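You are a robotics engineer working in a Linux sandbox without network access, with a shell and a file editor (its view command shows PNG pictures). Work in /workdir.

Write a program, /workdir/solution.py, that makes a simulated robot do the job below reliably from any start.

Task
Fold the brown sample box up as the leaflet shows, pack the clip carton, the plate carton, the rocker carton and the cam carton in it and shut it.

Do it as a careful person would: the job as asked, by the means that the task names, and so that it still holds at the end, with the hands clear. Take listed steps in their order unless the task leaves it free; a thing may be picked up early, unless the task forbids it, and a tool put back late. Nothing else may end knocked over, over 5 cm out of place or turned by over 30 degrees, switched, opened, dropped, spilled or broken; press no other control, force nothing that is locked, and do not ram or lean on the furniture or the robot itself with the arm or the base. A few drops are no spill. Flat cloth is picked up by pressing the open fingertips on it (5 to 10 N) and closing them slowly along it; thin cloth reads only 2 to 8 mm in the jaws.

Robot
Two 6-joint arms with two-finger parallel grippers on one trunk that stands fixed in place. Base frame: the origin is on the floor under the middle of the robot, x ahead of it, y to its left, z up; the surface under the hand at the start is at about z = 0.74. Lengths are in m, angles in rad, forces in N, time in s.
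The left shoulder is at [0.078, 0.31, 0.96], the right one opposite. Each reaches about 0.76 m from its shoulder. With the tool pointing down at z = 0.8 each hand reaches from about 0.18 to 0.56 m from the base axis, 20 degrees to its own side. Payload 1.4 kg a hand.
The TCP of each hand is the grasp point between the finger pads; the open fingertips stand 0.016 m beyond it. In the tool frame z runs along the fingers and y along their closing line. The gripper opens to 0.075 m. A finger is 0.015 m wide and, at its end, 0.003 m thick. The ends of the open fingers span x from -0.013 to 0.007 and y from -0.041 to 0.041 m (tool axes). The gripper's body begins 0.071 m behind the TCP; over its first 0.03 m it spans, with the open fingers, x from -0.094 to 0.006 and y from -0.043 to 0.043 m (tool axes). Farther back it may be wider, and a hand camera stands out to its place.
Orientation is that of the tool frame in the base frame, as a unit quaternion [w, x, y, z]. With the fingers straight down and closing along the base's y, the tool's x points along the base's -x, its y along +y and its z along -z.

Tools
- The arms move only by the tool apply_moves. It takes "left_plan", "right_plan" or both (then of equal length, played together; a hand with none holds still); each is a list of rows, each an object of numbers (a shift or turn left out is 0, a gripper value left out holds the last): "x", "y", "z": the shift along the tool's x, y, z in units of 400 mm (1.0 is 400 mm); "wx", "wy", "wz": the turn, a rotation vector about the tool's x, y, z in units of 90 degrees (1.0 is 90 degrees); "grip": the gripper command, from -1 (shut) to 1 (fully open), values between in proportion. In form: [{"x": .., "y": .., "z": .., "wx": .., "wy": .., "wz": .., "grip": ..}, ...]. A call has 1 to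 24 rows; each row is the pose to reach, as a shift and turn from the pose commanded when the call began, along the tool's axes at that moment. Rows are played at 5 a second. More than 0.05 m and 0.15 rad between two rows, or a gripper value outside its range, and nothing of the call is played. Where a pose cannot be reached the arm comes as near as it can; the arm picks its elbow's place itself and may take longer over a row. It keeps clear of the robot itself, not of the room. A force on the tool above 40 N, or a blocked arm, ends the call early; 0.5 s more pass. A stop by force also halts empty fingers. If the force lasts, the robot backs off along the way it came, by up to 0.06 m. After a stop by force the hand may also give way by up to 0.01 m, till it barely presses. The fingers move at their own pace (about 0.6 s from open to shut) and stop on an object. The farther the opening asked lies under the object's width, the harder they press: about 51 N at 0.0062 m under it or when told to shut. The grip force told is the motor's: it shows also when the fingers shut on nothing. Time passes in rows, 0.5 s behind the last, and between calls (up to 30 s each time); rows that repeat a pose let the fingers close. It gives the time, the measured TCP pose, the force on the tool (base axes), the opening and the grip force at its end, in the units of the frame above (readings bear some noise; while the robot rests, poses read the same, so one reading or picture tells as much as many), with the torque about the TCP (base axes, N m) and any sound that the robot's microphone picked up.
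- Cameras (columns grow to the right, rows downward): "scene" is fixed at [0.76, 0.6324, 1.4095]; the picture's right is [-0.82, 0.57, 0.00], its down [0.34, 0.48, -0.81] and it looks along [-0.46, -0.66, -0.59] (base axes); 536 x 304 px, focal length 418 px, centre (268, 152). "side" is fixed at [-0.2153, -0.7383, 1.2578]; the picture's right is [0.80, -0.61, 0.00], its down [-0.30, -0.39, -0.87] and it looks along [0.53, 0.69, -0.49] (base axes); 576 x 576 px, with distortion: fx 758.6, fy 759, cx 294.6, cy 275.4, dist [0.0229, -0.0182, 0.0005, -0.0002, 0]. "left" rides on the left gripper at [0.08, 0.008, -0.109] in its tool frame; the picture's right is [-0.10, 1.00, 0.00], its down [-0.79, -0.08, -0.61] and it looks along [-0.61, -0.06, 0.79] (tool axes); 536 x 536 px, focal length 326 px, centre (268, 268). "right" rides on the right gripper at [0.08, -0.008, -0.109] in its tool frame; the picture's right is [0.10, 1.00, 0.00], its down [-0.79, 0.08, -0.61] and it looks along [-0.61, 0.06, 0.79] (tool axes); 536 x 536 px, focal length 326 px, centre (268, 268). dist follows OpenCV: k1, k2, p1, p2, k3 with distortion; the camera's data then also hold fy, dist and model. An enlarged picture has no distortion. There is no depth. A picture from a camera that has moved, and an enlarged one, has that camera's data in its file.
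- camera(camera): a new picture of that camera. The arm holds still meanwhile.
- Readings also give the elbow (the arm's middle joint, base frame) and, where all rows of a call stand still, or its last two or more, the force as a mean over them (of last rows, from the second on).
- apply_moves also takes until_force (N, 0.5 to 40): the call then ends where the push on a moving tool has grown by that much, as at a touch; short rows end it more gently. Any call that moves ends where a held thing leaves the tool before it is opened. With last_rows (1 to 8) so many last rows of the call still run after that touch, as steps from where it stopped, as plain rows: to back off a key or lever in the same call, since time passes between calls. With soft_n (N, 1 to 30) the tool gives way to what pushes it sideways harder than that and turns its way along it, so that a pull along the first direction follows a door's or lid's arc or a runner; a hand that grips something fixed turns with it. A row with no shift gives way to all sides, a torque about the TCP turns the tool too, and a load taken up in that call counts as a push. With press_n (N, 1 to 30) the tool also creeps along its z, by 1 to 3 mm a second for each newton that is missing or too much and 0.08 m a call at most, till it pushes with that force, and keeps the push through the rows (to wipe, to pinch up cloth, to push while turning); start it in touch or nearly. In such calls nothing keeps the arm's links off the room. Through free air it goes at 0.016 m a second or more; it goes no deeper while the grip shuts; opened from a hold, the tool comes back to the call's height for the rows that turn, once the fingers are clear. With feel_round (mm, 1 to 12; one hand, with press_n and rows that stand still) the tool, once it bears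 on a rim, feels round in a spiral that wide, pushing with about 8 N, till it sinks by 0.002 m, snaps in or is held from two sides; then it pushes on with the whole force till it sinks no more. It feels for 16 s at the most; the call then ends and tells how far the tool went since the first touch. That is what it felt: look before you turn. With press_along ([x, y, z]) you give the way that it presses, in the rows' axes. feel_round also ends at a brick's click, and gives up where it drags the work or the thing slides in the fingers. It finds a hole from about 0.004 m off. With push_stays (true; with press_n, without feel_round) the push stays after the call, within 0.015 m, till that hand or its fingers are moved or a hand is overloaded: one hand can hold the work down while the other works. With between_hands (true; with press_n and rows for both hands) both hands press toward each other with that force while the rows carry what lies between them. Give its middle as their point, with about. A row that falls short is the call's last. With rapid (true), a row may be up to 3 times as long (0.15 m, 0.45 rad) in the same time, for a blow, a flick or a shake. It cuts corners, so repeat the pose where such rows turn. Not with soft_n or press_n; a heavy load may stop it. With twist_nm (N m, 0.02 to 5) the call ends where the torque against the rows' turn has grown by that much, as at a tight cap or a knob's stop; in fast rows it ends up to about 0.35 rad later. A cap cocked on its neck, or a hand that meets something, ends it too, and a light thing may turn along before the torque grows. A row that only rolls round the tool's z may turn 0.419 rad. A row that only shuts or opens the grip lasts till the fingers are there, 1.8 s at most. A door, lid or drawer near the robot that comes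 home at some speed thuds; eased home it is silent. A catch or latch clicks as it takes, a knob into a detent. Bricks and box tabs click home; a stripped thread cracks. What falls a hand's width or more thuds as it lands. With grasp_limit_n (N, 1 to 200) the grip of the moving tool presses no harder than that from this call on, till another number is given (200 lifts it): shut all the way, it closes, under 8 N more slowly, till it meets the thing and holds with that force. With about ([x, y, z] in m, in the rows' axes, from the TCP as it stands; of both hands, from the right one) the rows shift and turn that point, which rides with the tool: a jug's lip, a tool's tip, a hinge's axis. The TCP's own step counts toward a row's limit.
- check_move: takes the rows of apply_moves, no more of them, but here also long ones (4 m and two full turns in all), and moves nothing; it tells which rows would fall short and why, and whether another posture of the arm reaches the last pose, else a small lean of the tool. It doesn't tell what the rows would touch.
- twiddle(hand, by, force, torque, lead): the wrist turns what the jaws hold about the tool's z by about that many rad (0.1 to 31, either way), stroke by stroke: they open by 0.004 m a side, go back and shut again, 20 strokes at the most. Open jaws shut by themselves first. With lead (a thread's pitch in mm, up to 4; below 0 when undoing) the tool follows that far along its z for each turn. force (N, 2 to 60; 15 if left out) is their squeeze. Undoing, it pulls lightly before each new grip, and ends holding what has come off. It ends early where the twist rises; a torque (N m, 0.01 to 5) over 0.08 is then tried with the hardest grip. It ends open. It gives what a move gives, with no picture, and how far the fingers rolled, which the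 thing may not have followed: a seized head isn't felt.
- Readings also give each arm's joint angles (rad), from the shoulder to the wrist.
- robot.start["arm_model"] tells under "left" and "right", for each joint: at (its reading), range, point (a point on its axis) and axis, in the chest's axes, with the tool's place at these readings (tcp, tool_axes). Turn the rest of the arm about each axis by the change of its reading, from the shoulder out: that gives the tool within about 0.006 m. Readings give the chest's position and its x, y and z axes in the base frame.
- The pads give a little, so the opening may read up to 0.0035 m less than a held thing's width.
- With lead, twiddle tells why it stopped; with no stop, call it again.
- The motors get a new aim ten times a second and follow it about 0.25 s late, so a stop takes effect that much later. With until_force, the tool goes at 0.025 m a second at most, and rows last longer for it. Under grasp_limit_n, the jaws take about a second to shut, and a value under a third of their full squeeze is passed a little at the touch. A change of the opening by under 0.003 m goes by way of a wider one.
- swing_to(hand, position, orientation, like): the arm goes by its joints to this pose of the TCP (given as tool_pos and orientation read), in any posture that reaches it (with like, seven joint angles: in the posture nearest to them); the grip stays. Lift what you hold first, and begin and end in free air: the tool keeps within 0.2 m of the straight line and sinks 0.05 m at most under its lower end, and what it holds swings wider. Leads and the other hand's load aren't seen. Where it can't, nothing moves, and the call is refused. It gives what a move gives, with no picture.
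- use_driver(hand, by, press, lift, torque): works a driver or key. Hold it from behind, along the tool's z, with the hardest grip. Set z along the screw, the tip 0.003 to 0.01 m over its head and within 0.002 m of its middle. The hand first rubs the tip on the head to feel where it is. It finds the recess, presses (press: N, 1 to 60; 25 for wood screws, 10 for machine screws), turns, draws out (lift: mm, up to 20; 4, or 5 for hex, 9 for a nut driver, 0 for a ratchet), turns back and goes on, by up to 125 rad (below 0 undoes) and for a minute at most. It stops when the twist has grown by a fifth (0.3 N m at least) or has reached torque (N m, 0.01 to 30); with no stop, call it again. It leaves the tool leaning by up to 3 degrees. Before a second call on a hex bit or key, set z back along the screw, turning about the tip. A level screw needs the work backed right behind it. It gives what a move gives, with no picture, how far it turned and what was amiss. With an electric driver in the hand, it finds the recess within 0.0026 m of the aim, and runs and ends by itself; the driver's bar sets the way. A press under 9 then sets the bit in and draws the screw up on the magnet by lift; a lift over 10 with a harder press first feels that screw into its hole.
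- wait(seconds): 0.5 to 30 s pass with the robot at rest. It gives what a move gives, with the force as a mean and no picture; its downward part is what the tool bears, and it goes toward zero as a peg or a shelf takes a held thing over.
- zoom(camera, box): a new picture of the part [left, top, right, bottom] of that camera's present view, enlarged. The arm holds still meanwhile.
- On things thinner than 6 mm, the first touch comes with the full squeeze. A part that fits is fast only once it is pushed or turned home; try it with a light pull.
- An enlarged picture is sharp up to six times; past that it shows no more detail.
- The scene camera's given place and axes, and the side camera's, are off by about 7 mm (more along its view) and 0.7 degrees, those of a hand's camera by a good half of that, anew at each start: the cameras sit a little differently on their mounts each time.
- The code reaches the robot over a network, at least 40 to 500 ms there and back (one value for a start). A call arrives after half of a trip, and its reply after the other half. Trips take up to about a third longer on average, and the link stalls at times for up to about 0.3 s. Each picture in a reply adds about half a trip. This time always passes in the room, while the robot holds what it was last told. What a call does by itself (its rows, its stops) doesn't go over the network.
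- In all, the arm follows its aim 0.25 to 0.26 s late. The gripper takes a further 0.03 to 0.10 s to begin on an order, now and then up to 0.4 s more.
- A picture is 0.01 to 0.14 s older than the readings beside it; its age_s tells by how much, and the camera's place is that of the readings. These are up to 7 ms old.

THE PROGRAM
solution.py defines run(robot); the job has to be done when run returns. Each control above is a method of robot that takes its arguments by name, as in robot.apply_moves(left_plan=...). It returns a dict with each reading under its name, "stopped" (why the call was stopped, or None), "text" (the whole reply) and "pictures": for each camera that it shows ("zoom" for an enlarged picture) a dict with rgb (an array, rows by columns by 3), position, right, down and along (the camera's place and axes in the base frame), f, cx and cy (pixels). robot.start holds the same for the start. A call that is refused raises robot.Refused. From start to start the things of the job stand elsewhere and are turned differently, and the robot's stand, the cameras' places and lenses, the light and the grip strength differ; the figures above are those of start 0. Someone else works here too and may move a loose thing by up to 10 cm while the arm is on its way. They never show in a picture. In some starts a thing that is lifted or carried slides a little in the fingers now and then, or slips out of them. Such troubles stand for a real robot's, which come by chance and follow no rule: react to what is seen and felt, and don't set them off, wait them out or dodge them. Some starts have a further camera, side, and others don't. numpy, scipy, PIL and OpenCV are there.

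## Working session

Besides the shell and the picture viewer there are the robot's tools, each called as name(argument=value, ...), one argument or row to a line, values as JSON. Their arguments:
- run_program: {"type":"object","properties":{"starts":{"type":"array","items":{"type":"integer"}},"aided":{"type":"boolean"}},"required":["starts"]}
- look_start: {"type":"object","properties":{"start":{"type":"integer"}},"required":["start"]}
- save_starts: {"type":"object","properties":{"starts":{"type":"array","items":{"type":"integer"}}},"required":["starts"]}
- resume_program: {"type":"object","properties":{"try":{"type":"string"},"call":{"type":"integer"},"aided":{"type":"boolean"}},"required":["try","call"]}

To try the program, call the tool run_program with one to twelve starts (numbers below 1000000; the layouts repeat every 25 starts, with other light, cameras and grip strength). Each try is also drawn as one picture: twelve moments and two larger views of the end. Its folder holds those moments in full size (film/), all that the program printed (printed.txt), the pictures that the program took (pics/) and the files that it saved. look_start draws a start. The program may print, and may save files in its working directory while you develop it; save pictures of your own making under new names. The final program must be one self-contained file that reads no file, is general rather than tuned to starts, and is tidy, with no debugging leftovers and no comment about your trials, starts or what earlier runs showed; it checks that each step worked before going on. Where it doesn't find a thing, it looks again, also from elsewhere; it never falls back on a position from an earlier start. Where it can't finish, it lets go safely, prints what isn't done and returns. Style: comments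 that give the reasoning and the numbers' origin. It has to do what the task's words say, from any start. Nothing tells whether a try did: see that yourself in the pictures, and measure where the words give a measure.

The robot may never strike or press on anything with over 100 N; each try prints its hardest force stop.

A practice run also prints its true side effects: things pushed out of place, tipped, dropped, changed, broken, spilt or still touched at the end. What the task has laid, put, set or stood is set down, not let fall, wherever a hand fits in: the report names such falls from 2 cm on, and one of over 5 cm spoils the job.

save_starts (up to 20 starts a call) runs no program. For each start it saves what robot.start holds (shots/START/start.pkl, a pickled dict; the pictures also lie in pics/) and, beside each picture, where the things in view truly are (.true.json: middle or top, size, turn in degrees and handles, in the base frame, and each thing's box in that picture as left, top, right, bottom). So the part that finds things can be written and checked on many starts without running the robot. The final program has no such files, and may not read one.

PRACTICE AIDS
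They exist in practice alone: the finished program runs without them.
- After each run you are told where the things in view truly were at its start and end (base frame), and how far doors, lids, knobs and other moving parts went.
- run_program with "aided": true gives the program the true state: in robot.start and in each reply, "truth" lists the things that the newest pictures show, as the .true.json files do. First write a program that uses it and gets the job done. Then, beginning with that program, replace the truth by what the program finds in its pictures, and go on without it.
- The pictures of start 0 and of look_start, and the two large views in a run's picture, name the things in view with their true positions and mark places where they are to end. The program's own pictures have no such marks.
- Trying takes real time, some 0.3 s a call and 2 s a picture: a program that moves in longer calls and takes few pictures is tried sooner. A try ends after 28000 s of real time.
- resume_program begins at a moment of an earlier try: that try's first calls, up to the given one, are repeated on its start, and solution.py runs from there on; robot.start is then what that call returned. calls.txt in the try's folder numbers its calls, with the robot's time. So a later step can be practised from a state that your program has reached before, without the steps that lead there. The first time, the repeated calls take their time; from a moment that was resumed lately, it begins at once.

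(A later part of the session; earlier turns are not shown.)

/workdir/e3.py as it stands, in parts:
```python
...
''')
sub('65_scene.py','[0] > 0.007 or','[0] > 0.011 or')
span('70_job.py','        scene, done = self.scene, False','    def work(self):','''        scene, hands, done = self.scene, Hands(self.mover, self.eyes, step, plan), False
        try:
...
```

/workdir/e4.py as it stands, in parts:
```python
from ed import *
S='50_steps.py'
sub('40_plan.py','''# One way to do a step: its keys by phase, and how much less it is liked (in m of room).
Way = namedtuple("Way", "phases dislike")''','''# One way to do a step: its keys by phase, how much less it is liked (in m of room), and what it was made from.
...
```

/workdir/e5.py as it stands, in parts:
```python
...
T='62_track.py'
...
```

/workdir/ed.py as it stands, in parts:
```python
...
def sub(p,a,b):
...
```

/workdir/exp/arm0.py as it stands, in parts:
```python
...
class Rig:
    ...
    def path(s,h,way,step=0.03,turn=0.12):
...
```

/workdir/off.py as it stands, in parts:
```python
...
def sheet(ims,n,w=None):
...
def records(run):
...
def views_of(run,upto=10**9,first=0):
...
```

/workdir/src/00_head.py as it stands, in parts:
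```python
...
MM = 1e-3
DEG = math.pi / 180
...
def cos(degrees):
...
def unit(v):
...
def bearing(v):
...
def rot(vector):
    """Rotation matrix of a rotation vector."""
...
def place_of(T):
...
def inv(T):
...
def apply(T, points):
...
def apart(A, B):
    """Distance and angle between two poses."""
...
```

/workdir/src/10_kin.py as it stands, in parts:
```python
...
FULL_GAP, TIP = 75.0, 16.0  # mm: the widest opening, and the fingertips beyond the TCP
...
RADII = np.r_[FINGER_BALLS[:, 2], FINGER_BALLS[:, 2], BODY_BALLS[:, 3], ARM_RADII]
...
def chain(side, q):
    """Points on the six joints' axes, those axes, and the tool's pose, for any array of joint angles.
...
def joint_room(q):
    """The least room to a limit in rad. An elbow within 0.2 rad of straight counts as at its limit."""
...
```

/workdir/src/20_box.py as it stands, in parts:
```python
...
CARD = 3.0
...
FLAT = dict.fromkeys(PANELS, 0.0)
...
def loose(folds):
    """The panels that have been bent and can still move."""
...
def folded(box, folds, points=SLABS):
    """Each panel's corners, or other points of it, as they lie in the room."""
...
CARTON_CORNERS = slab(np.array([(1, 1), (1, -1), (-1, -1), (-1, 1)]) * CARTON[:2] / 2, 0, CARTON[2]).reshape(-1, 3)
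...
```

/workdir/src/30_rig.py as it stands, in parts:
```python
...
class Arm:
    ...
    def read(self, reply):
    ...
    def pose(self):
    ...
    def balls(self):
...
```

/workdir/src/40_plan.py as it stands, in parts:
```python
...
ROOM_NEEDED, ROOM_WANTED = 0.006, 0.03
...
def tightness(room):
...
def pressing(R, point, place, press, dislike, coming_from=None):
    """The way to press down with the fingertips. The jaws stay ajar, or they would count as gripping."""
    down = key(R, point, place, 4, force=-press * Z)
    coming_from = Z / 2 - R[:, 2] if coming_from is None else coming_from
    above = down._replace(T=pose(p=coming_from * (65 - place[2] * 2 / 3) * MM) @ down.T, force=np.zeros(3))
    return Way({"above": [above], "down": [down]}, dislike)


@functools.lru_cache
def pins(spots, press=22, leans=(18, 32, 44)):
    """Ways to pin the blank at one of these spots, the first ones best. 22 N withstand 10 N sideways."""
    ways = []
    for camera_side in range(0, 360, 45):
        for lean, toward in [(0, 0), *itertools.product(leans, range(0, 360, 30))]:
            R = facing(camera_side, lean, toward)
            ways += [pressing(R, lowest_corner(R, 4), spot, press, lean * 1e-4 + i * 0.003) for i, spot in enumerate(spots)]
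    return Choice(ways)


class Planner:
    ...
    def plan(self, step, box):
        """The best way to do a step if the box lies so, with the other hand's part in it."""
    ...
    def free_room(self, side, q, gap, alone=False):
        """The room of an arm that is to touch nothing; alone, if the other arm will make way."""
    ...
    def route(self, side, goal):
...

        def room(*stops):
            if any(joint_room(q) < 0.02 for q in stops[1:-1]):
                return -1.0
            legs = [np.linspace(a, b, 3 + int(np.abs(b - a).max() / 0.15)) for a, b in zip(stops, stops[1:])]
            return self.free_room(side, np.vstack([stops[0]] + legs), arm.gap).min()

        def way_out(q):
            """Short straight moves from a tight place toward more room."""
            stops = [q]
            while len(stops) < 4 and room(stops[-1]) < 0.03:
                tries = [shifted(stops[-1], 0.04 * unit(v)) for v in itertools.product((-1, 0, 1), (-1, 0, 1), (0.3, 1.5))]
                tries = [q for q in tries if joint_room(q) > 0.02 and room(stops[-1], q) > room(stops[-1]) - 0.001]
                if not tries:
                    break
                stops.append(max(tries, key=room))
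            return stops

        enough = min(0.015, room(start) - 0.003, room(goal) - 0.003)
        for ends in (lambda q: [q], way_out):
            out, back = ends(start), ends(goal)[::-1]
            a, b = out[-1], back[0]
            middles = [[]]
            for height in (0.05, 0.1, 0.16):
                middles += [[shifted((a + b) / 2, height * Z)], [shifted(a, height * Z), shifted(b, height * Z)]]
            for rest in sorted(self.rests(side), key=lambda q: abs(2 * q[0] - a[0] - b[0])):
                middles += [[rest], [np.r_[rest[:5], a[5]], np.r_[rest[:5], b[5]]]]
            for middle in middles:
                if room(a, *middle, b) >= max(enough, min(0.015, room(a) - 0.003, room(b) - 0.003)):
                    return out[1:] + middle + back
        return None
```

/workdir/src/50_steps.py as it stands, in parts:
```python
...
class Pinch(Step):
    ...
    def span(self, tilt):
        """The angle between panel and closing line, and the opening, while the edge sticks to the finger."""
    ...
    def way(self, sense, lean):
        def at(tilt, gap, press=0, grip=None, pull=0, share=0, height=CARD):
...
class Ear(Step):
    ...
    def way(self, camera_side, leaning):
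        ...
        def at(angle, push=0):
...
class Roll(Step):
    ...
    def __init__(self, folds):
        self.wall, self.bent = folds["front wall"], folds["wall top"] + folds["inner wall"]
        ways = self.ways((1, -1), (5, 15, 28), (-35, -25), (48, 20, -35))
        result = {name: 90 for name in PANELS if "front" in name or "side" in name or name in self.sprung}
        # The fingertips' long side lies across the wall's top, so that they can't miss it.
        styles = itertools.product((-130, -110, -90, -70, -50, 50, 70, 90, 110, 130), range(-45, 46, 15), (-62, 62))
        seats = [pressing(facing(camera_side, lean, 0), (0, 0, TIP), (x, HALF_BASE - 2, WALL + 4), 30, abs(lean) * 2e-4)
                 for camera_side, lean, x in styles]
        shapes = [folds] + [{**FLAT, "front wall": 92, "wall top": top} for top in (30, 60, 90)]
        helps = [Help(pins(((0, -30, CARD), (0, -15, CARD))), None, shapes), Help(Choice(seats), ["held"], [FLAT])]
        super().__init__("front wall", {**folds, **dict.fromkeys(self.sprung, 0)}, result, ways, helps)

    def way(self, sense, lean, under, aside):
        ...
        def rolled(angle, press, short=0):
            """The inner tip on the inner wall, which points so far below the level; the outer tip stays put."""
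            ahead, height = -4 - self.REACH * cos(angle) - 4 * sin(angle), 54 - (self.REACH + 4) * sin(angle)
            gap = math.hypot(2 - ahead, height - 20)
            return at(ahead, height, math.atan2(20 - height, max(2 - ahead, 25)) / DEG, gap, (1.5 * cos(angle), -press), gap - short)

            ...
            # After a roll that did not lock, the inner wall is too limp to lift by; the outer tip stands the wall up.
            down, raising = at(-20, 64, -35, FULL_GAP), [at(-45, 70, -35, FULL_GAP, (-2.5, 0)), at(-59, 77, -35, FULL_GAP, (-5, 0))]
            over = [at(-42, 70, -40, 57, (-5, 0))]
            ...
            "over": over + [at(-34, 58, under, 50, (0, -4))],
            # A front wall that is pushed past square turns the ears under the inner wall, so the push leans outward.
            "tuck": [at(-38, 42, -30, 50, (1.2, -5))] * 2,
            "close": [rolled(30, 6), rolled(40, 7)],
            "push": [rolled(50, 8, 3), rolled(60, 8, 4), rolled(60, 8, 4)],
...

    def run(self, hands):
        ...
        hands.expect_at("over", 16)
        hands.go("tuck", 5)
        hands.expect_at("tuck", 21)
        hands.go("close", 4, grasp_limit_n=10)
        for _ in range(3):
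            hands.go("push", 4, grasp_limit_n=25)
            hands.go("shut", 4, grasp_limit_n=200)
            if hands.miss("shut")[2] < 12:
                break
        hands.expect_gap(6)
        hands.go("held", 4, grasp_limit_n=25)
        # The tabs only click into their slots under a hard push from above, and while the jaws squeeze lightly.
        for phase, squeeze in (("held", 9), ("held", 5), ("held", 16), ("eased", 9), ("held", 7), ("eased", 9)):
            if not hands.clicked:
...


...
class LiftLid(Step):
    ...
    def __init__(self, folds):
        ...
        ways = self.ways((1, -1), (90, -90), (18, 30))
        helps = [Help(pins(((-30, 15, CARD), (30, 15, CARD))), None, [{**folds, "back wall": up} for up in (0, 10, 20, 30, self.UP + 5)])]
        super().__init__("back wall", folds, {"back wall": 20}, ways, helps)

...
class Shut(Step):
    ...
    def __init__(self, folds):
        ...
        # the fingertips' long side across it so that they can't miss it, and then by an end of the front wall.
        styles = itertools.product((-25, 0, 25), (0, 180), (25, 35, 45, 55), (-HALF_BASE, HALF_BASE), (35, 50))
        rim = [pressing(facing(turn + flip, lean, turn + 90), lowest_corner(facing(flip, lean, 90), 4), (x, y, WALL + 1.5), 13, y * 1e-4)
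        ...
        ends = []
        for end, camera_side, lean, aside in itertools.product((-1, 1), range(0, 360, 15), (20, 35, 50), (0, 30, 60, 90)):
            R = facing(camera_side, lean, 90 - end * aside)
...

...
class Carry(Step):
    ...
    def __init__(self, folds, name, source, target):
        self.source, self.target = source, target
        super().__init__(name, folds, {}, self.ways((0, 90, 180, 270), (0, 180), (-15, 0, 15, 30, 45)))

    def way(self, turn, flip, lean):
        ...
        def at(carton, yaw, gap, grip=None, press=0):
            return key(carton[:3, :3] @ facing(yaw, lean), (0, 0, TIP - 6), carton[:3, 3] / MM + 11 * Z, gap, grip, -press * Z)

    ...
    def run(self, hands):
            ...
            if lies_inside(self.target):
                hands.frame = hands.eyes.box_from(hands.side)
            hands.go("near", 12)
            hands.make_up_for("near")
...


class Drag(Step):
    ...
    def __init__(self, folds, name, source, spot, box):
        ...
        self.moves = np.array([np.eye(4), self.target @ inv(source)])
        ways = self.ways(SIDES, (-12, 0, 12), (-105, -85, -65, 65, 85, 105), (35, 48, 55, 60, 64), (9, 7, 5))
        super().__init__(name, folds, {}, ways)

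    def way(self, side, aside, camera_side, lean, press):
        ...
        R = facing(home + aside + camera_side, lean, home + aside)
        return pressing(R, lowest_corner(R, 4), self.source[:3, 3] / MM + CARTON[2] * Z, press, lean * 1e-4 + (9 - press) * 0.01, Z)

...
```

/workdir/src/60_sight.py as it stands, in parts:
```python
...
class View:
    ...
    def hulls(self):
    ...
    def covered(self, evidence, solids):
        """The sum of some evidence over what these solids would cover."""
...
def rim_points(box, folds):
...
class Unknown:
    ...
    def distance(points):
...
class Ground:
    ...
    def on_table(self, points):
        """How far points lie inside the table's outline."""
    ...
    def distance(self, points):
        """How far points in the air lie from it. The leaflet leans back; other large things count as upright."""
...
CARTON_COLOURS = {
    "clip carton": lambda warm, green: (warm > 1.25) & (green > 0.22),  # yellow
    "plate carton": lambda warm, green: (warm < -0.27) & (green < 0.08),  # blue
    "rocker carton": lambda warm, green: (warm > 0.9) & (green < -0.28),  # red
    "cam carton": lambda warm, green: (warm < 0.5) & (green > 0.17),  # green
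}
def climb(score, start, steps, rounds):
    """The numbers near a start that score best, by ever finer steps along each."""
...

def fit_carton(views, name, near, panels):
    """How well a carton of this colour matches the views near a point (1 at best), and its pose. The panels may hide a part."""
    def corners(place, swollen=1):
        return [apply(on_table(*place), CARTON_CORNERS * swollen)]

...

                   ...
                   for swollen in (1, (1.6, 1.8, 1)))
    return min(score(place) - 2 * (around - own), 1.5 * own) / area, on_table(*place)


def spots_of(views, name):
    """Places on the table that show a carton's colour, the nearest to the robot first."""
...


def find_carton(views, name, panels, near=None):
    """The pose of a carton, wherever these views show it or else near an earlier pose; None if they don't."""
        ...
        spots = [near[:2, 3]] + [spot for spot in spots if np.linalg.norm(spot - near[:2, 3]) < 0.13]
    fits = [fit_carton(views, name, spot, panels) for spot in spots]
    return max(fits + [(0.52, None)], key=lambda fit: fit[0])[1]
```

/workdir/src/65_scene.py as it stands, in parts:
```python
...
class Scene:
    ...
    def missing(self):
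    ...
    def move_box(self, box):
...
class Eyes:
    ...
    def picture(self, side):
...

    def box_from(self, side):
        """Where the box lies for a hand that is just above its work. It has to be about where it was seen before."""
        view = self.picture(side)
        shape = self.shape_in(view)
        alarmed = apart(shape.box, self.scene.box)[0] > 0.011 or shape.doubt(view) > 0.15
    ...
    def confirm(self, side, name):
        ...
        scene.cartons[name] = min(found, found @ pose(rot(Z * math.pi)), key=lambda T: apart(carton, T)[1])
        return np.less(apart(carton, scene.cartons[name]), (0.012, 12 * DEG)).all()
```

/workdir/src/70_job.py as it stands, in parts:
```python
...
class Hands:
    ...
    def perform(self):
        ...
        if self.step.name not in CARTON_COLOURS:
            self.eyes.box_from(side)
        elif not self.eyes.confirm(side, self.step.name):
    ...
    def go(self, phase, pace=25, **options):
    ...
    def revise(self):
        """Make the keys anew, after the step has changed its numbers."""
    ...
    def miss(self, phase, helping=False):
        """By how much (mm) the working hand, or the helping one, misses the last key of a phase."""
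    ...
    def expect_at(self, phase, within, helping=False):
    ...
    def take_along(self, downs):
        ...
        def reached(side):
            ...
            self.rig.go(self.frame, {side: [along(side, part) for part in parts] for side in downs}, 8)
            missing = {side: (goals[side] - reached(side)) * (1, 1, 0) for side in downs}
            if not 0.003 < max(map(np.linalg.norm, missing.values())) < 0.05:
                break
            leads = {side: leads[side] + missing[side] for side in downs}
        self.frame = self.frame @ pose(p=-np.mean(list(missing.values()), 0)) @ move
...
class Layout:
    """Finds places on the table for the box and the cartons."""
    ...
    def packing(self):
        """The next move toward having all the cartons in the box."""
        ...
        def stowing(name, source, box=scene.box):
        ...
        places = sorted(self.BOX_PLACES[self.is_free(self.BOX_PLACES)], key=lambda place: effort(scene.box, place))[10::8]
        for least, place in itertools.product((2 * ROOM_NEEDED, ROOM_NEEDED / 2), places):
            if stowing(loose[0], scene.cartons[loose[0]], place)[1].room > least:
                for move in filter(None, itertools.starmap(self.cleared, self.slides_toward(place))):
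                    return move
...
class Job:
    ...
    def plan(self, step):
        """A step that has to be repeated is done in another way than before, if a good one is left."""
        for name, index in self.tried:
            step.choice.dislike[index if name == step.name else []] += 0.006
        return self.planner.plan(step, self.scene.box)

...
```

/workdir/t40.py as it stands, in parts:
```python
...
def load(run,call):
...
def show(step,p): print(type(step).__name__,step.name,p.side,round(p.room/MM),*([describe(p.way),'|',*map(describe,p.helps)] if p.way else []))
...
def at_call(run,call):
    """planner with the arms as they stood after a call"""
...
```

View /workdir/runs/070_start179/film/00_0s.png

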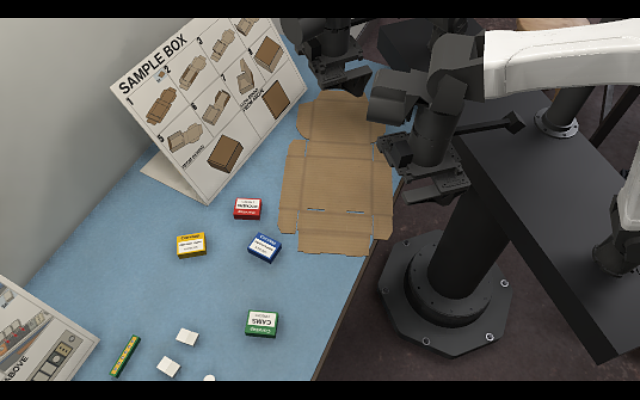

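```bash
cd /workdir && cat > t63.py <<'E'
from t40 import *
import re
for run in '068_start125 068_start128 069_start150'.split():
    t=open(f'runs/{run}/texts.txt').read()
    for blk in re.split(r'\n(?=\d+ [a-z_]+ )',t):
        if 'swing_to' in blk.split('\n')[0] and (m:=re.search(r'stopped \((\w+) hand\): (.{50})',blk)):
            c=int(blk.split()[0]); P=at_call(run,c); g=P.scene.ground; a=P.arms[m[1]]; d=g.distance(a.balls)-RADII
            print(run,c,m[2],d.min().round(3),d.argmin(),apply(inv(g.leaflets[0][0]),a.balls[d.argmin()]),P.free_room(m[1],a.q[None],a.gap))
import glob,os
for d in sorted(glob.glob('runs/070*')+glob.glob('runs/069*')):
    for r in records(os.path.basename(d)):
        if r['kind']=='cal': g=r['ground']; print(d[-3:],[(place_of(f).round(2).tolist(),round(float(l),2)) for f,l in g['leaflets']],round(bearing(g['to_wall'])),round(g['wall']-g['leaflets'][0][0][:3,3]@g['to_wall'],3)); break
E
python3 t63.py
```

```text
068_start125 744 the force on the tool passed its limit at 40 N (th -0.025 39 [ 0.181 -0.298  0.449] [-0.025]
068_start125 757 the force on the tool passed its limit at 40 N (th -0.023 39 [ 0.182 -0.399  0.416] [-0.025]
068_start125 769 the force on the tool passed its limit at 40 N (th -0.029 39 [ 0.186 -0.314  0.323] [-0.031]
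068_start125 777 the arm was blocked (forearm on something outside) -0.029 39 [ 0.186 -0.315  0.324] [-0.03]Traceback (most recent call last):
  File "/workdir/t63.py", line 7, in <module>
    c=int(blk.split()[0]); P=at_call(run,c); g=P.scene.ground; a=P.arms[m[1]]; d=g.distance(a.balls)-RADII
                             ~~~~~~~^^^^^^^
  File "/workdir/t40.py", line 24, in at_call
    P=load(run,call)
  File "/workdir/t40.py", line 11, in load
    s=Scene(); s.ground,s.box,s.folds,s.cartons=g,S['box'],S['folds'],S['cartons']; return Planner(arms,s)
                                                ^
UnboundLocalError: cannot access local variable 'g' where it is not associated with a value
```

```bash
cd /workdir && sed -i "s/for run in '068_start125 068_start128 069_start150'.split()/for run in []/" t63.py && python3 t63.py; grep -A1 "^stopped (" runs/069_start150/texts.txt | cut -c1-150 | head -4;  grep -B1 "^stopped (" runs/069_start150/texts.txt | cut -c1-50 | head -2; grep -n "stopped (" runs/069_start150/log.txt | cut -c1-100
```

```text
150 [([0.47, -0.23, -46.0], 0.44)] -45 0.204
151 [([0.55, -0.21, -47.0], 0.42)] -45 0.221
152 [([0.62, -0.18, -3.0], 0.43)] 0 0.243
154 [([0.53, -0.27, -50.0], 0.44)] -45 0.236
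156 [([0.63, -0.13, 3.0], 0.43)] 0 0.223
159 [([0.51, -0.25, -40.0], 0.42)] -45 0.209
162 [([0.55, 0.11, 0.0], 0.42)] 0 0.2
166 [([0.4, -0.26, -39.0], 0.43)] -45 0.241
175 [([0.47, -0.23, -45.0], 0.43)] -45 0.209
178 [([0.38, -0.33, -47.0], 0.43)] -45 0.204
179 [([0.53, -0.27, -50.0], 0.42)] -45 0.234
180 [([0.55, -0.24, -38.0], 0.43)] -45 0.239
181 [([0.63, -0.13, 3.0], 0.42)] 0 0.216
182 [([0.62, -0.12, -6.0], 0.42)] -1 0.236
185 [([0.4, -0.28, -44.0], 0.44)] -45 0.223
189 [([0.46, -0.24, -45.0], 0.43)] -45 0.202
191 [([0.39, -0.26, -40.0], 0.43)] -45 0.236
192 [([0.42, -0.38, -55.0], 0.43)] -45 0.237
196 [([0.63, -0.27, -8.0], 0.43)] 0 0.227
199 [([0.56, -0.12, 9.0], 0.42)] 0 0.237
stopped (right hand): the held thing left the tool; the commanded pose is now the measured one
689 swing_to time: 1248.3
stops so far: 2, the hardest at 40 N
stopped (right hand): the held thing left the tool
342:  NOTE stopped (Rhand): the held thing Lthe tool; the commanded pose is now the measured one
```

```bash
cd /workdir && cat > t64.py <<'E'
from off import *
ims=[]
for run in ('070_start179','070_start181'):
    for r in records(run):
        if r['kind']=='start': c=r['start']['pictures']['scene']
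        if r['kind']=='cal': f,L=r['ground']['leaflets'][0]; break
    im=cv2.resize(c['rgb'][...,::-1],None,fx=3,fy=3,interpolation=cv2.INTER_CUBIC)
    for lean,H,col in ((20,.297*cos(20),(0,0,255)),(25,.297*cos(25),(0,200,0)),(33,.27,(255,0,0))):
        x=H*math.tan(lean*DEG); p=apply(f,np.array([(0,-.21,0),(0,.21,0),(x,.21,H),(x,-.21,H)])); d=(p-c['position'])@np.array([c['right'],c['down'],c['along']]).T
        cv2.polylines(im,[((c['f']*d[:,:2]/d[:,2:]+(c['cx'],c['cy']))*3).astype(np.int32)],True,col,1,cv2.LINE_AA)
    ims.append(im[:620,:850])
sheet(ims,2)
E
python3 t64.py
```

```text
(no output)
```

View /workdir/v/m.png

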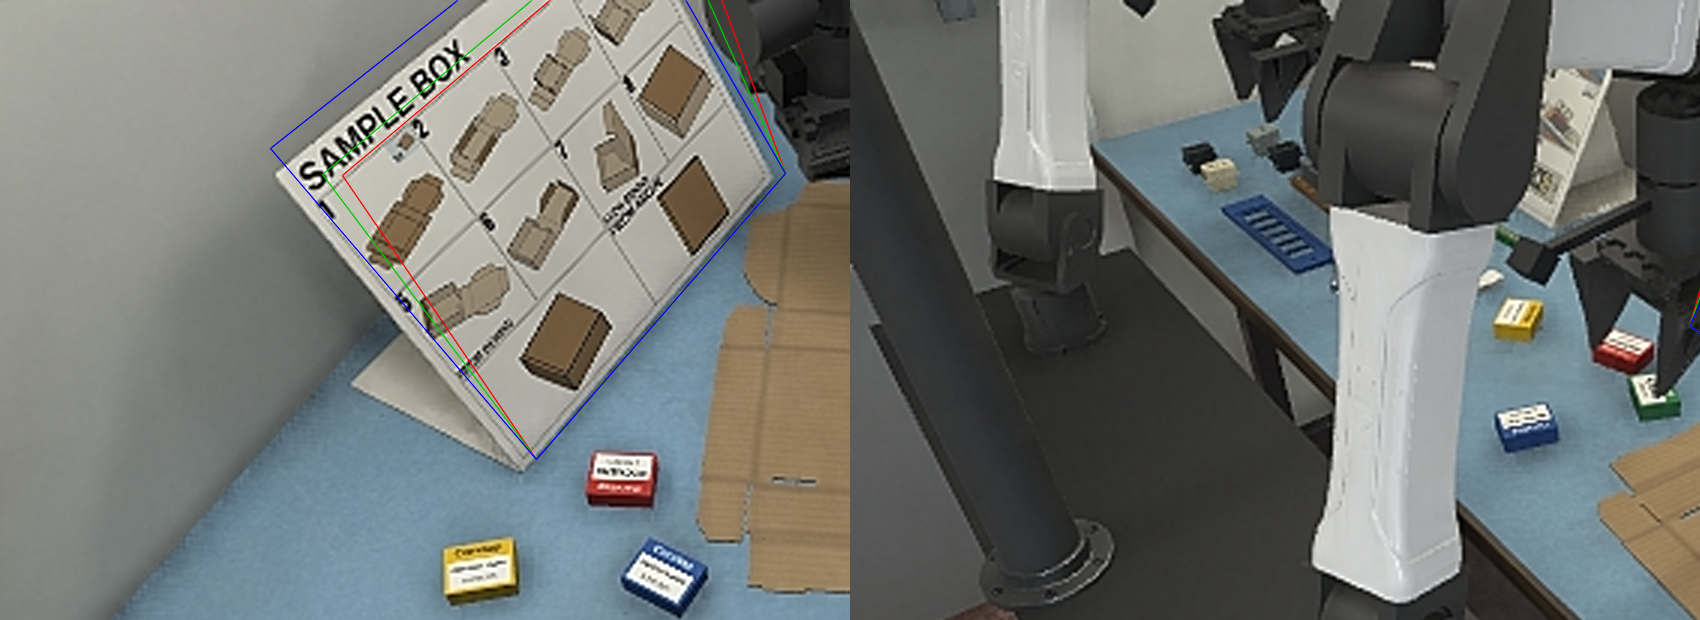

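```bash
cd /workdir && sed -n 336,358p runs/069_start150/log.txt | cut -c1-140; grep -h -B6 "the held thing" runs/06[89]*/log.txt runs/070*/log.txt | grep "^#" | awk '{print $2}' | sort | uniq -c; python3 t59.py 069_start150 -a | cut -c1-130 | tail -6
```

```text
    down: err -1,2,0 gap 45/45 sq 0 F 0,0,2 
    grip: err 0,1,-1 gap 3/3 sq 12 F 1,0,-1 
  NOTE stopped in row 9 (Lhand): the force on the tool passed its limit at 40 N (the readings are from after the stop); the commanded pose i
  SETBACK lift stopped in row 9 (Lhand): the force on the tool passed its limit at 40 N (the readings
    look 2: [0.03, 0.0] [21 21  5] [(20, (8.0))]
    look 3: [0.61, 0.54, 0.87] [3.4 4  3.4] [(0, (8.0))]
  NOTE stopped (Rhand): the held thing Lthe tool; the commanded pose is now the measured one
    look 4: [0.54, 0.0, 0.0, 0.0] [ 7.1 13.9  3.4] [(2, (2.0)), (96, (6.0)), (89, (7.6))]
    look 5: [0.62, 0.0, 0.0, 0.0, 0.0] [10.9 17.1  2.7] [(7, (2.6)), (94, (7.1)), (97, (5.6))]
  => 345,-564,-18 {back wall: 7, lid flap: 94, Llid wing: 97, Rlid wing: 0} OFF 35,-541,-13 TRUE {back wall: 13, Llid wing: 69, lid flap: 27
#692 Carry plate r17 cam -163 lean 30>-163 x-89 | to 360,25,0
  REPLAN
  => 280,-504,-7 {} OFF 35,-541,-13 TRUE {back wall: 13, Llid wing: 69, lid flap: 27, Rlid wing: 74}
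#696 Carry plate r20 cam 101 lean 15>101 x-80 | to 360,25,0
  REPLAN
  => 280,-500,0 {} OFF 35,-541,-13 TRUE {back wall: 13, Llid wing: 69, lid flap: 27, Rlid wing: 74}
#699 Carry plate r21 cam -162 lean 30>-162 x-87 | to 360,25,0
  REPLAN
  => 281,-505,-12 {} OFF 35,-541,-13 TRUE {back wall: 13, Llid wing: 69, lid flap: 27, Rlid wing: 74}
#702 Carry plate r18 cam 96 lean 15>96 x-79 | to 360,25,0
  REPLAN
  => 280,-500,1 {} OFF 35,-541,-13 TRUE {Llid wing: 69, lid flap: 27, Rlid wing: 74}
#705 Carry plate r22 cam -161 lean 30>-161 x-86 | to 360,25,0
      2 LiftLid
      2 Pinch
      3 Roll
069_start150 clip carton 64 74 [490.  -1. 750. 163.] [ 506.  267.  750. -180.] [(61, 'Carry', 'clip carton')]
069_start150 plate carton 79 91 [350.  58. 750. -57.] [ 282. -498.  750. -180.] [(76, 'Carry', 'plate carton')]
069_start150 rocker carton 96 106 [ 539.   73.  750. -168.] [ 584.  237.  750. -180.] [(93, 'Carry', 'rocker carton')]
069_start150 cam carton 109 119 [445. 105. 750. 134.] [583. 131. 750. 180.] [(106, 'Carry', 'cam carton')]
```

```bash
cd /workdir && cat t51.py; cat src/20_box.py | sed -n 1,128p
```

```text
from off import *
def fit_held(view,name,expected,dz=False):
    def slid(by): return expected@pose(p=(by[0],0,by[1] if dz else 0))
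    ev=np.float32((2.0*view.hulls[name]-1)*view.free)
    by=climb(lambda by:view.covered(ev,[apply(slid(by),CARTON_CORNERS)]),[0,0],[.004,.002],3)[0]
    return slid(by),by/MM
for run in sys.argv[1:]:
    arms,V,cal=views_of(run,first=500)
    for v in V:
        g=v.r['read'][v.arm.side][1]; n=v.r['tag']
        if n in CARTON_COLOURS and 38<g<44:
            T=v.arm.true_pose(v.q); p=apply(T,np.array((0,0,TIP-6))*MM)-Z*.011; E=pose(rot(Z*(bearing(T[:3,1])-90)*DEG),p)
            known=numbers_of(v.r['box'],v.r['folds']); B=Shape(refine([v],known,np.r_[0.008,0.008,2,[0.01]*len(PANELS)],(14,6,3))[0]).box
            v.camera=v.arm.camera_pose(v.q)
            F,by=fit_held(v,n,E); F2,by2=fit_held(v,n,E,True)
            t=v.r['truth']; b=t['']; tr=apply(inv(on_table(*b['centre'][:2],b['yaw']-180)),t[n]['centre'])/MM-Z*10
            e=lambda B,C:((inv(B)@C)[:3,3]/MM-tr).round().astype(int)
            print(run[-3:],n[:4],'true',tr.round(),'nominal',e(v.r['box'],E),'box',e(B,E),'held',e(v.r['box'],F),'both',e(B,F),'z',e(B,F2),by2.round())
# ---------------------------------------------------------------- the box

# The blank as measured in the hand cameras' pictures, in mm. Its frame lies on the table under the middle
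# of the base, with y toward the front wall and x toward the left side. A panel has a parent, the direction
# in which it leads away from its crease, where the crease and its far edge lie in that direction, and an outline.
Panel = namedtuple("Panel", "parent out crease edge outline")
CARD = 3.0
HALF_BASE, WALL, LID = 76.5, 45.0, 143.0


def make_panels():
    def both_halves(*half):
        return np.array(half + tuple((-x, y) for x, y in half[::-1]))

    panels = {
        "base": Panel(None, Y, 0, 0, both_halves((76.5, -76.5), (76.5, 76.5))),
        "front wall": Panel("base", Y, 76.5, 121.5, both_halves((76.5, 76.5), (78, 82), (78, 121.5))),
        "wall top": Panel("front wall", Y, 121.5, 128.5, both_halves((73.2, 121.5), (73.2, 128.5))),
        "inner wall": Panel("wall top", Y, 128.5, 170.5, both_halves(
            (73.2, 128.5), (70.5, 170.5), (59, 170.5), (57, 173.5), (27, 173.5), (25, 170.5))),
        "back wall": Panel("base", -Y, 76.5, 121.5, both_halves((76.5, -121.5), (76.5, -76.5))),
        "lid": Panel("back wall", -Y, 121.5, 264.5, both_halves((72.3, -264.5), (72.3, -121.5))),
        "lid flap": Panel("lid", -Y, 264.5, 301, both_halves((55.7, -301), (67.3, -264.5))),
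    }
    for name, s in (("left", 1), ("right", -1)):
        def mirrored(*corners):
            return (np.array(corners) * (s, 1))[::s]

        side = name + " side"
        panels[side] = Panel("base", s * X, 76.5, 121.5, mirrored(
            (76.5, -73.5), (121.5, -73.5), (121.5, 73.5), (76.5, 73.5)))
        panels[name + " front ear"] = Panel(side, Y, 73.5, 131.5, mirrored(
            (79.6, 73.5), (119.5, 73.5), (119.5, 110.6), (110, 131.5), (79.6, 131.5)))
        panels[name + " back ear"] = Panel(side, -Y, 73.5, 125, mirrored(
            (79.6, -73.5), (79.6, -125), (110, -125), (119.5, -105.5), (119.5, -73.5)))
        panels[name + " lid wing"] = Panel("lid", s * X, 72.3, 109.3, mirrored(
            (72.3, -257.3), (109.3, -243.3), (109.3, -168.5), (102, -155.5), (94, -142), (87.7, -134.8),
            (80.5, -129.7), (72.3, -128)))
    return panels


PANELS = make_panels()
FLAT = dict.fromkeys(PANELS, 0.0)
STOPS_SQUARE = ("left side", "right side", "front wall", "wall top", "back wall", "lid")  # these go no farther than 90 degrees


def is_locked(folds):
    """A front wall that isn't locked springs back to some 50 degrees."""
    return folds["front wall"] > 80


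def is_shut(folds):
    return folds["back wall"] + folds["lid"] > 174


def loose(folds):
    """The panels that have been bent and can still move."""
    return [name for name in PANELS if folds[name] > 5 and (not is_locked(folds) or "lid" in name or name == "back wall")]


def hidden(folds):
    """The panels that can't be seen for others."""
    names = ["wall top", "inner wall", "left front ear", "right front ear"] * bool(is_locked(folds))
    return names + ["left back ear", "right back ear", "left lid wing", "right lid wing", "lid flap"] * bool(is_shut(folds))


def panel_poses(folds):
    """For each panel, the pose that takes it from the flat blank to where these fold angles put it."""
    poses = {None: np.eye(4)}
    for name, panel in PANELS.items():
        hinge = (panel.out * panel.crease + Z * CARD / 2) * MM
        axis = np.array([panel.out[1], -panel.out[0], 0])
        poses[name] = poses[panel.parent] @ turned(hinge, axis * folds[name] * DEG)
    del poses[None]
    return poses


def box_distance(points, folds):
    """How far points in the box frame lie from the panels that stand up."""
    distance = np.full(points.shape[:-1], 1.0)
    for name, T in panel_poses(folds).items():
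        if T[2, 2] < cos(8):
            outline = PANELS[name].outline
            low, high = np.r_[outline.min(0), 0] * MM, np.r_[outline.max(0), CARD] * MM
            distance = np.minimum(distance, block_distance(apply(inv(T), points), low, high))
    return distance


def slab(outline, low, high):
    """The corners (m) of a plate with this outline (mm), first its lower face and then its upper one."""
    return np.array([np.c_[outline, np.full(len(outline), z)] for z in (low, high)]) * MM


SLABS = {name: slab(panel.outline, 0, CARD) for name, panel in PANELS.items()}


def edge_points(corners):
    """Points about 5 mm apart along a slab's edges, each with a second one a little farther along its edge."""
    pairs = []
    for a, b in zip(corners.reshape(-1, 3), np.roll(corners, -1, 1).reshape(-1, 3)):
        n = int(np.linalg.norm(b - a) / 0.005)
        pairs += [a + (i + 0.5) / n * (b - a) + np.outer((0, MM), unit(b - a)) for i in range(n)]
    return np.array(pairs)


EDGES = {name: edge_points(corners) for name, corners in SLABS.items()}


def folded(box, folds, points=SLABS):
    """Each panel's corners, or other points of it, as they lie in the room."""
    return [apply(box @ T, points[name].reshape(-1, 3)) for name, T in panel_poses(folds).items()]


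CARTON = np.array([54.0, 42.0, 20.0])
SLOTS = ((-32, -33), (32, -33), (32, 25), (-32, 25))  # they leave room for the fingers, the wings and the flap
SLOT_PLAY = (0.009, 0.011)  # how far off its slot a carton may lie
CARTON_CORNERS = slab(np.array([(1, 1), (1, -1), (-1, -1), (-1, 1)]) * CARTON[:2] / 2, 0, CARTON[2]).reshape(-1, 3)


def lies_inside(carton):
    """Whether a pose in the box frame is on the base."""
    return abs(carton[:2, 3]).max() < HALF_BASE * MM


def carton_distance(centres, radii, carton):
    return block_distance(apply(inv(carton), centres), CARTON_CORNERS.min(0), CARTON_CORNERS.max(0)) - radii
```

```bash
cd /workdir && cat > e_tmp.py <<'E'
from ed import *
# leans
sub('40_plan.py','leans=(18, 32, 44)','leans=(18, 32, 43)')
sub('40_plan.py','''    """The way to press down with the fingertips. The jaws stay ajar, or they would count as gripping."""''',
'''    """The way to press down with the fingertips. The jaws stay ajar, or they would count as gripping.

    A fingertip that leans by about 48 degrees has no hold on card, so no way uses that lean.
    """''')
sub('50_steps.py','(0, 180), (25, 35, 45, 55), (-HALF','(0, 180), (25, 34, 43, 55), (-HALF')
sub('50_steps.py','range(0, 360, 15), (20, 35, 50), (0, 30','range(0, 360, 15), (20, 32, 42, 54), (0, 30')
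sub('50_steps.py','(35, 48, 55, 60, 64), (9, 7, 5))','(30, 41, 55, 60, 64), (7, 5))')
sub('50_steps.py','lean * 1e-4 + (9 - press) * 0.01, Z)','lean * 1e-4 + (7 - press) * 0.001, Z)')
# roll
sub('50_steps.py','pins(((0, -30, CARD), (0, -15, CARD)))','pins(((0, -30, CARD), (0, -15, CARD)), 18)')
sub('50_steps.py','pins(((-30, 15, CARD), (30, 15, CARD)))','pins(((-30, 15, CARD), (30, 15, CARD)), 18)')
sub('40_plan.py','def pins(spots, press=22, leans','def pins(spots, press, leans')
sub('40_plan.py','the first ones best. 22 N withstand 10 N sideways."""','the first ones best. A pin withstands nearly half its press sideways."""')
sub('50_steps.py','''folds["wall top"] + folds["inner wall"]
        ways = self.ways((1, -1), (5, 15, 28)''','''folds["wall top"] + folds["inner wall"]
        self.pull = 1.5  # N outward; a front wall that is pushed past square wedges the sides and the ears under the inner wall
        ways = self.ways((1, -1), (5, 15, 28)''')
sub('50_steps.py','''            # A front wall that is pushed past square turns the ears under the inner wall, so the push leans outward.
            "tuck": [at(-38, 42, -30, 50, (1.2, -5))] * 2,
''','''            "tuck": [at(-35, 54, -30, 50, (self.pull, -4)), *[at(-38, 42, -30, 50, (self.pull, -5))] * 2],
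''')
sub('50_steps.py','gap, (1.5 * cos(angle), -press)','gap, (self.pull * cos(angle), -press)')
sub('50_steps.py','''        hands.go("tuck", 5)
        hands.expect_at("tuck", 21)
        hands.go("close", 4, grasp_limit_n=10)
''','''        for _ in range(3):
            hands.go("tuck", 5)
            hands.expect_at("tuck", 23)
            hands.go("close", 4, grasp_limit_n=10)
            if hands.miss("close")[2] < 13:
                break
            self.pull += 1
            hands.revise()
''')
# drag: slipped off
sub('70_job.py','''            missing = {side: (goals[side] - reached(side)) * (1, 1, 0) for side in downs}
            if not 0.003 < max(map(np.linalg.norm, missing.values())) < 0.05:
''','''            missing = {side: (goals[side] - reached(side)) * (1, 1, 0) for side in downs}
            slipped_off = reached(self.side)[2] < starts[self.side][2] - 0.012
            if slipped_off or not 0.003 < max(map(np.linalg.norm, missing.values())) < 0.05:
''')
# routes
span('40_plan.py','        def room(*stops):','        def way_out','''        def postures(*stops):
            return np.vstack([stops[0]] + [np.linspace(a, b, 3 + int(np.abs(b - a).max() / 0.1)) for a, b in zip(stops, stops[1:])])

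        def room(*stops):
            return self.free_room(side, postures(*stops), arm.gap).min()

        def is_clear(stops, growth):
            """Only near its ends may a route be as tight as they are: the room asked for grows with the distance from them."""
            q = postures(*stops)
            rooms, places = self.free_room(side, q, arm.gap), chain(side, q)[2][:, :3, 3]
            asked = (rooms[[0, -1]] - 0.003 + growth * cdist(places, places[[0, -1]])).min(1)
            return all(joint_room(q) > 0.02 for q in stops[1:-1]) and (rooms >= np.minimum(asked, 0.015 + growth / 5)).all()

''')
span('40_plan.py','        enough = min(0.015','            out, back =','''        for ends, growth in ((lambda q: [q], 0.1), (way_out, 0.1), (way_out, 0)):
''')
sub('40_plan.py','if room(a, *middle, b) >= max(enough, min(0.015, room(a) - 0.003, room(b) - 0.003)):','if is_clear([a, *middle, b], growth):')
# cartons
sub('20_box.py','''

def lies_inside''','''# A carton that has been dropped may stand on its side or on its end.
STANDING = [pose(rot(X * 90 * DEG), np.array([0, 10, 21]) * MM), pose(rot(Y * 90 * DEG), np.array([-10, 0, 27]) * MM)]


def lies_inside''')
sub('60_sight.py','def fit_carton(views, name, near, panels):','def fit_carton(views, name, near, panels, posture):')
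sub('60_sight.py','return [apply(on_table(*place), CARTON_CORNERS * swollen)]','return [apply(on_table(*place), apply(posture, CARTON_CORNERS) * swollen)]')
sub('60_sight.py','/ area, on_table(*place)','/ area, on_table(*place) @ posture')
sub('60_sight.py','''    fits = [fit_carton(views, name, spot, panels) for spot in spots]
    return max(fits + [(0.52, None)], key=lambda fit: fit[0])[1]
''','''    fits = [fit_carton(views, name, spot, panels, np.eye(4)) for spot in spots]
    score, carton = max(fits + [(0.52, None)], key=lambda fit: fit[0])
    fits = [fit_carton(views, name, spot, panels, posture) for spot in spots for posture in STANDING if near is not None and score < 0.7]
    return max(fits + [(0.85, carton)], key=lambda fit: fit[0])[1]
''')
sub('50_steps.py','(0, 180), (-15, 0, 15, 30, 45)))','(0, 180), (-45, -15, 0, 15, 30, 45)))')
sub('50_steps.py','carton[:3, 3] / MM + 11 * Z, gap','apply(carton, 11 * MM * Z) / MM, gap')
sub('50_steps.py','''                hands.frame = hands.eyes.box_from(hands.side)
''','''                view, held = hands.eyes.picture(hands.side), inv(hands.plan.way.phases["grip"][0].T) @ self.source
                hands.frame = pose(p=-slip_of(view, self.name, held)) @ hands.eyes.box_from(view)
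''')
sub('70_job.py','self.eyes.box_from(side)','self.eyes.box_from(self.eyes.picture(side))')
sub('65_scene.py','def box_from(self, side):','def box_from(self, view):')
sub('65_scene.py','''        view = self.picture(side)
        shape = self.shape_in''','''        shape = self.shape_in''')
sub('65_scene.py','''        return np.less(apart(carton, scene.cartons[name]), (0.012, 12 * DEG)).all()
''','''        self.alarmed = np.greater(apart(carton, scene.cartons[name]), np.multiply((0.012, 12 * DEG), 1 + self.alarmed)).any()
        return not self.alarmed
''')
sub('60_sight.py','''def spots_of(''','''def slip_of(view, name, held):
    """How far a carton has slid along the jaws from its pose in the tool frame. Up to 4 mm are the picture's own error."""
    evidence, tool = np.float32((2.0 * view.hulls[name] - 1) * view.free), view.arm.pose
    corners, along = apply(tool @ held, CARTON_CORNERS), unit(np.cross(Z, tool[:3, 1]))
    slip = climb(lambda slip: view.covered(evidence, [corners + slip * along]), [0], [0.004], 3)[0]
    return slip * (abs(slip) > 0.004) * along


def spots_of(''')
span('70_job.py','        for least, place in itertools.product((2 * ROOM','                for move in filter','''        carton, distance = scene.cartons[loose[0]], lambda place: cdist(rim_points(place, scene.folds), [carton[:3, 3]]).min()
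        # Else the box is moved to where the carton can be put in, or at last out of the way that it has to be drawn along.
        for least, place in itertools.product((2 * ROOM_NEEDED, ROOM_NEEDED / 2, None), places):
            if stowing(loose[0], carton, place)[1].room > least if least else distance(place) > distance(scene.box) + 0.08:
''')
span('70_job.py','        for name, index in self.tried:','        return self.planner.plan(step, self.scene.box)','XX')
E
python3 - <<'E'
s=open('/workdir/e_tmp.py').read()
s=s[:s.index("span('70_job.py','        for name, index in self.tried:'")]
s+='''
span('70_job.py','    def plan(self, step):\\n        """A step that has','    def options','')
sub('70_job.py','here = self.plan(steps[0])','here = self.planner.plan(steps[0], self.scene.box)')
sub('70_job.py','self.place, self.slack, self.tried, self.tidied, self.has_bearings = None, dict(FLAT), [], [], False','self.place, self.slack, self.tidied, self.has_bearings = None, dict(FLAT), [], False')
sub('70_job.py',\'\'\'            if not (done and isinstance(step, Pinch)):
                self.tried += [(step.name, i) for i, way in enumerate(step.choice.ways) if way is plan.way]
\'\'\',\'\'\'        if not self.eyes.alarmed and (not done or isinstance(step, (Ear, Roll, Shut))):
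            self.planner.tried.append((step.name, plan.side, plan.way.style))
\'\'\')
sub('40_plan.py','        self.arms, self.scene = arms, scene\\n','        self.arms, self.scene = arms, scene\\n        self.tried = []  # a step that has to be repeated is done in another way than before, if a good one is left\\n')
sub('40_plan.py','cost = tightness(rooms).sum(0) + choice.dislike[fit]\\n',\'\'\'repeats = [self.tried.count((step.name, side, choice.ways[i].style)) for i in fit]
        cost = tightness(rooms).sum(0) + choice.dislike[fit] + 0.006 * np.array(repeats)
\'\'\')
'''
open('/workdir/e_tmp.py','w').write(s)
E
python3 e_tmp.py && grep -n "tried\|STANDING" src/*.py exp/dev.py exp/x.py res.py | cut -c1-150; cat > t60.py <<'E'
from t40 import *
P=load('070_start178',817); s=P.scene; L=Layout(P)
for i in range(5):
    t=time.time(); st,p=L.packing(); show(st,p); print(round(time.time()-t),place_of(s.box@(st.moves[-1] if st.name=='box' else st.target)))
    if st.name=='box': s.move_box(s.box@st.moves[-1])
    else: s.cartons[st.name]=s.box@st.target
    if len(s.packed)==4: break
E
python3 t60.py
```

```text
src/00_head.py:23:    """A step did not go as planned; it may be tried again after a new look."""
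src/20_box.py:119:STANDING = [pose(rot(X * 90 * DEG), np.array([0, 10, 21]) * MM), pose(rot(Y * 90 * DEG), np.array([-10, 0, 27]) * MM)]
src/40_plan.py:72:        self.tried = []  # a step that has to be repeated is done in another way than before, if a good one is left
src/40_plan.py:106:        repeats = [self.tried.count((step.name, side, choice.ways[i].style)) for i in fit]
src/50_steps.py:530:    STANDING = 58
src/50_steps.py:534:        sides = [name for name in ("left side", "right side") if folds[name] > self.STANDING]
src/60_sight.py:366:    fits = [fit_carton(views, name, spot, panels, posture) for spot in spots for posture in STANDING if near is not None and score
src/62_track.py:121:    return max(tries, key=lambda tried: likeness(views, tried) - 6 * min(abs(tried - numbers).max(), 25))
src/62_track.py:143:    numbers = max(map(roughly, guesses), key=lambda tried: likeness(views, tried))
src/70_job.py:254:        kinds = [Shift] * bool(max(folds["left side"], folds["right side"]) > Shift.STANDING) + [Slide] * (not is_locked(folds))
src/70_job.py:412:            self.planner.tried.append((step.name, plan.side, plan.way.style))
Shift box right 35 cam -90 lean 1>-180 x-77 y-25 |
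4 [  0.36   0.03 -10.  ]
Drag cam carton right 22 cam -110 lean 41>164 x309 y-129 |
0 [  0.495  -0.11  -43.5  ]
Carry cam carton right 35 cam -34 lean 0>-180 x157 y-114 |
0 [  0.333   0.06  -10.   ]
```

```bash
cd /workdir && cat > t65.py <<'E'
from off import *
for run in sys.argv[1:]:
    arms,V,cal=views_of(run,first=600); n=0; t=time.time(); sl=[]
    for v in V:
        name=v.r['tag']
        if name in CARTON_COLOURS and name in v.r['cartons'] and v.r['truth'][name]['t']>=v.r['t']-.1:
            tr=v.r['truth'][name]; g=v.r['read'][v.arm.side][1]
            if tr['centre'][2]>.79:
                if 38<g<44:
                    v.arm.q=v.q; T=v.arm.pose; E=pose(rot(Z*(bearing(T[:3,1])-90)*DEG),apply(T,np.array((0,0,TIP-6))*MM)-Z*.011); sl.append(round(np.linalg.norm(slip_of(v,name,inv(T)@E))/MM))
                continue
            f=find_carton([v],name,folded(v.r['box'],v.r['folds']),v.r['cartons'][name]); n+=1
            st=f is not None and f[2,2]<.5
            if st or tr['centre'][2]>.758 or f is None: print(run[-3:],v.r['call'],name[:4],tr['centre'],None if f is None else (st,apply(f,.01*Z).round(3).tolist()))
    print(run,n,round(time.time()-t),sl)
E
(python3 t65.py 070_start196 070_start175 070_start179 070_start180 > v/a.txt &  python3 t65.py 070_start181 070_start185 070_start189 070_start199 > v/b.txt; wait); cat v/a.txt v/b.txt | cut -c1-120 | head -50
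```

```text
196 787 cam  [0.509, 0.224, 0.75] None
196 800 cam  [0.509, 0.224, 0.75] None
196 815 cam  [0.509, 0.224, 0.75] None
196 855 rock [0.68, 0.02, 0.75] None
196 880 rock [0.68, 0.02, 0.75] None
196 903 rock [0.66, 0.048, 0.761] (np.False_, [0.667, 0.041, 0.75])
196 905 rock [0.66, 0.048, 0.761] None
196 907 rock [0.66, 0.048, 0.761] None
196 909 rock [0.66, 0.048, 0.761] None
196 911 rock [0.66, 0.048, 0.761] None
196 914 rock [0.66, 0.048, 0.761] (np.True_, [0.658, 0.05, 0.761])
196 925 rock [0.404, 0.035, 0.761] (np.True_, [0.407, 0.033, 0.761])
196 928 rock [0.404, 0.035, 0.761] (np.False_, [0.413, 0.043, 0.75])
196 931 rock [0.404, 0.035, 0.761] (np.True_, [0.413, 0.036, 0.761])
196 936 rock [0.404, 0.035, 0.761] (np.False_, [0.41, 0.051, 0.75])
196 938 rock [0.404, 0.035, 0.761] None
196 940 rock [0.404, 0.035, 0.761] (np.False_, [0.416, 0.047, 0.75])
196 942 rock [0.404, 0.035, 0.761] (np.False_, [0.408, 0.048, 0.75])
196 944 rock [0.404, 0.035, 0.761] None
196 947 rock [0.404, 0.035, 0.761] (np.True_, [0.412, 0.034, 0.761])
196 953 rock [0.404, 0.035, 0.761] (np.True_, [0.41, 0.033, 0.761])
196 955 rock [0.404, 0.035, 0.761] None
196 957 rock [0.404, 0.035, 0.761] (np.False_, [0.416, 0.043, 0.75])
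196 959 rock [0.404, 0.035, 0.761] None
196 961 rock [0.404, 0.035, 0.761] (np.False_, [0.413, 0.053, 0.75])
196 963 rock [0.404, 0.035, 0.761] (np.False_, [0.412, 0.044, 0.75])
196 965 rock [0.404, 0.035, 0.761] None
196 969 rock [0.404, 0.035, 0.761] (np.True_, [0.412, 0.035, 0.761])
196 975 rock [0.404, 0.035, 0.761] (np.False_, [0.405, 0.019, 0.75])
196 977 rock [0.404, 0.035, 0.761] (np.True_, [0.409, 0.039, 0.761])
196 979 rock [0.404, 0.035, 0.761] (np.False_, [0.408, 0.045, 0.75])
196 981 rock [0.404, 0.035, 0.761] None
196 983 rock [0.404, 0.035, 0.761] None
196 987 rock [0.404, 0.035, 0.761] (np.True_, [0.413, 0.036, 0.761])
196 994 rock [0.404, 0.035, 0.761] (np.True_, [0.435, 0.055, 0.761])
196 997 rock [0.404, 0.035, 0.761] (np.True_, [0.404, 0.035, 0.761])
196 999 rock [0.404, 0.035, 0.761] (np.False_, [0.397, 0.028, 0.75])
196 1001 rock [0.404, 0.035, 0.761] (np.False_, [0.415, 0.045, 0.75])
196 1003 rock [0.404, 0.035, 0.761] None
196 1005 rock [0.404, 0.035, 0.761] None
196 1007 rock [0.404, 0.035, 0.761] (np.False_, [0.408, 0.049, 0.75])
196 1011 rock [0.404, 0.035, 0.761] (np.True_, [0.412, 0.036, 0.761])
196 1017 rock [0.404, 0.035, 0.761] (np.False_, [0.404, 0.017, 0.75])
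196 1020 rock [0.404, 0.035, 0.761] None
196 1022 rock [0.404, 0.035, 0.761] (np.False_, [0.412, 0.049, 0.75])
196 1024 rock [0.404, 0.035, 0.761] (np.False_, [0.408, 0.045, 0.75])
196 1026 rock [0.404, 0.035, 0.761] None
196 1029 rock [0.404, 0.035, 0.761] (np.True_, [0.413, 0.034, 0.761])
196 1035 rock [0.404, 0.035, 0.761] (np.False_, [0.405, 0.02, 0.75])
196 1037 rock [0.404, 0.035, 0.761] (np.True_, [0.41, 0.04, 0.761])
```

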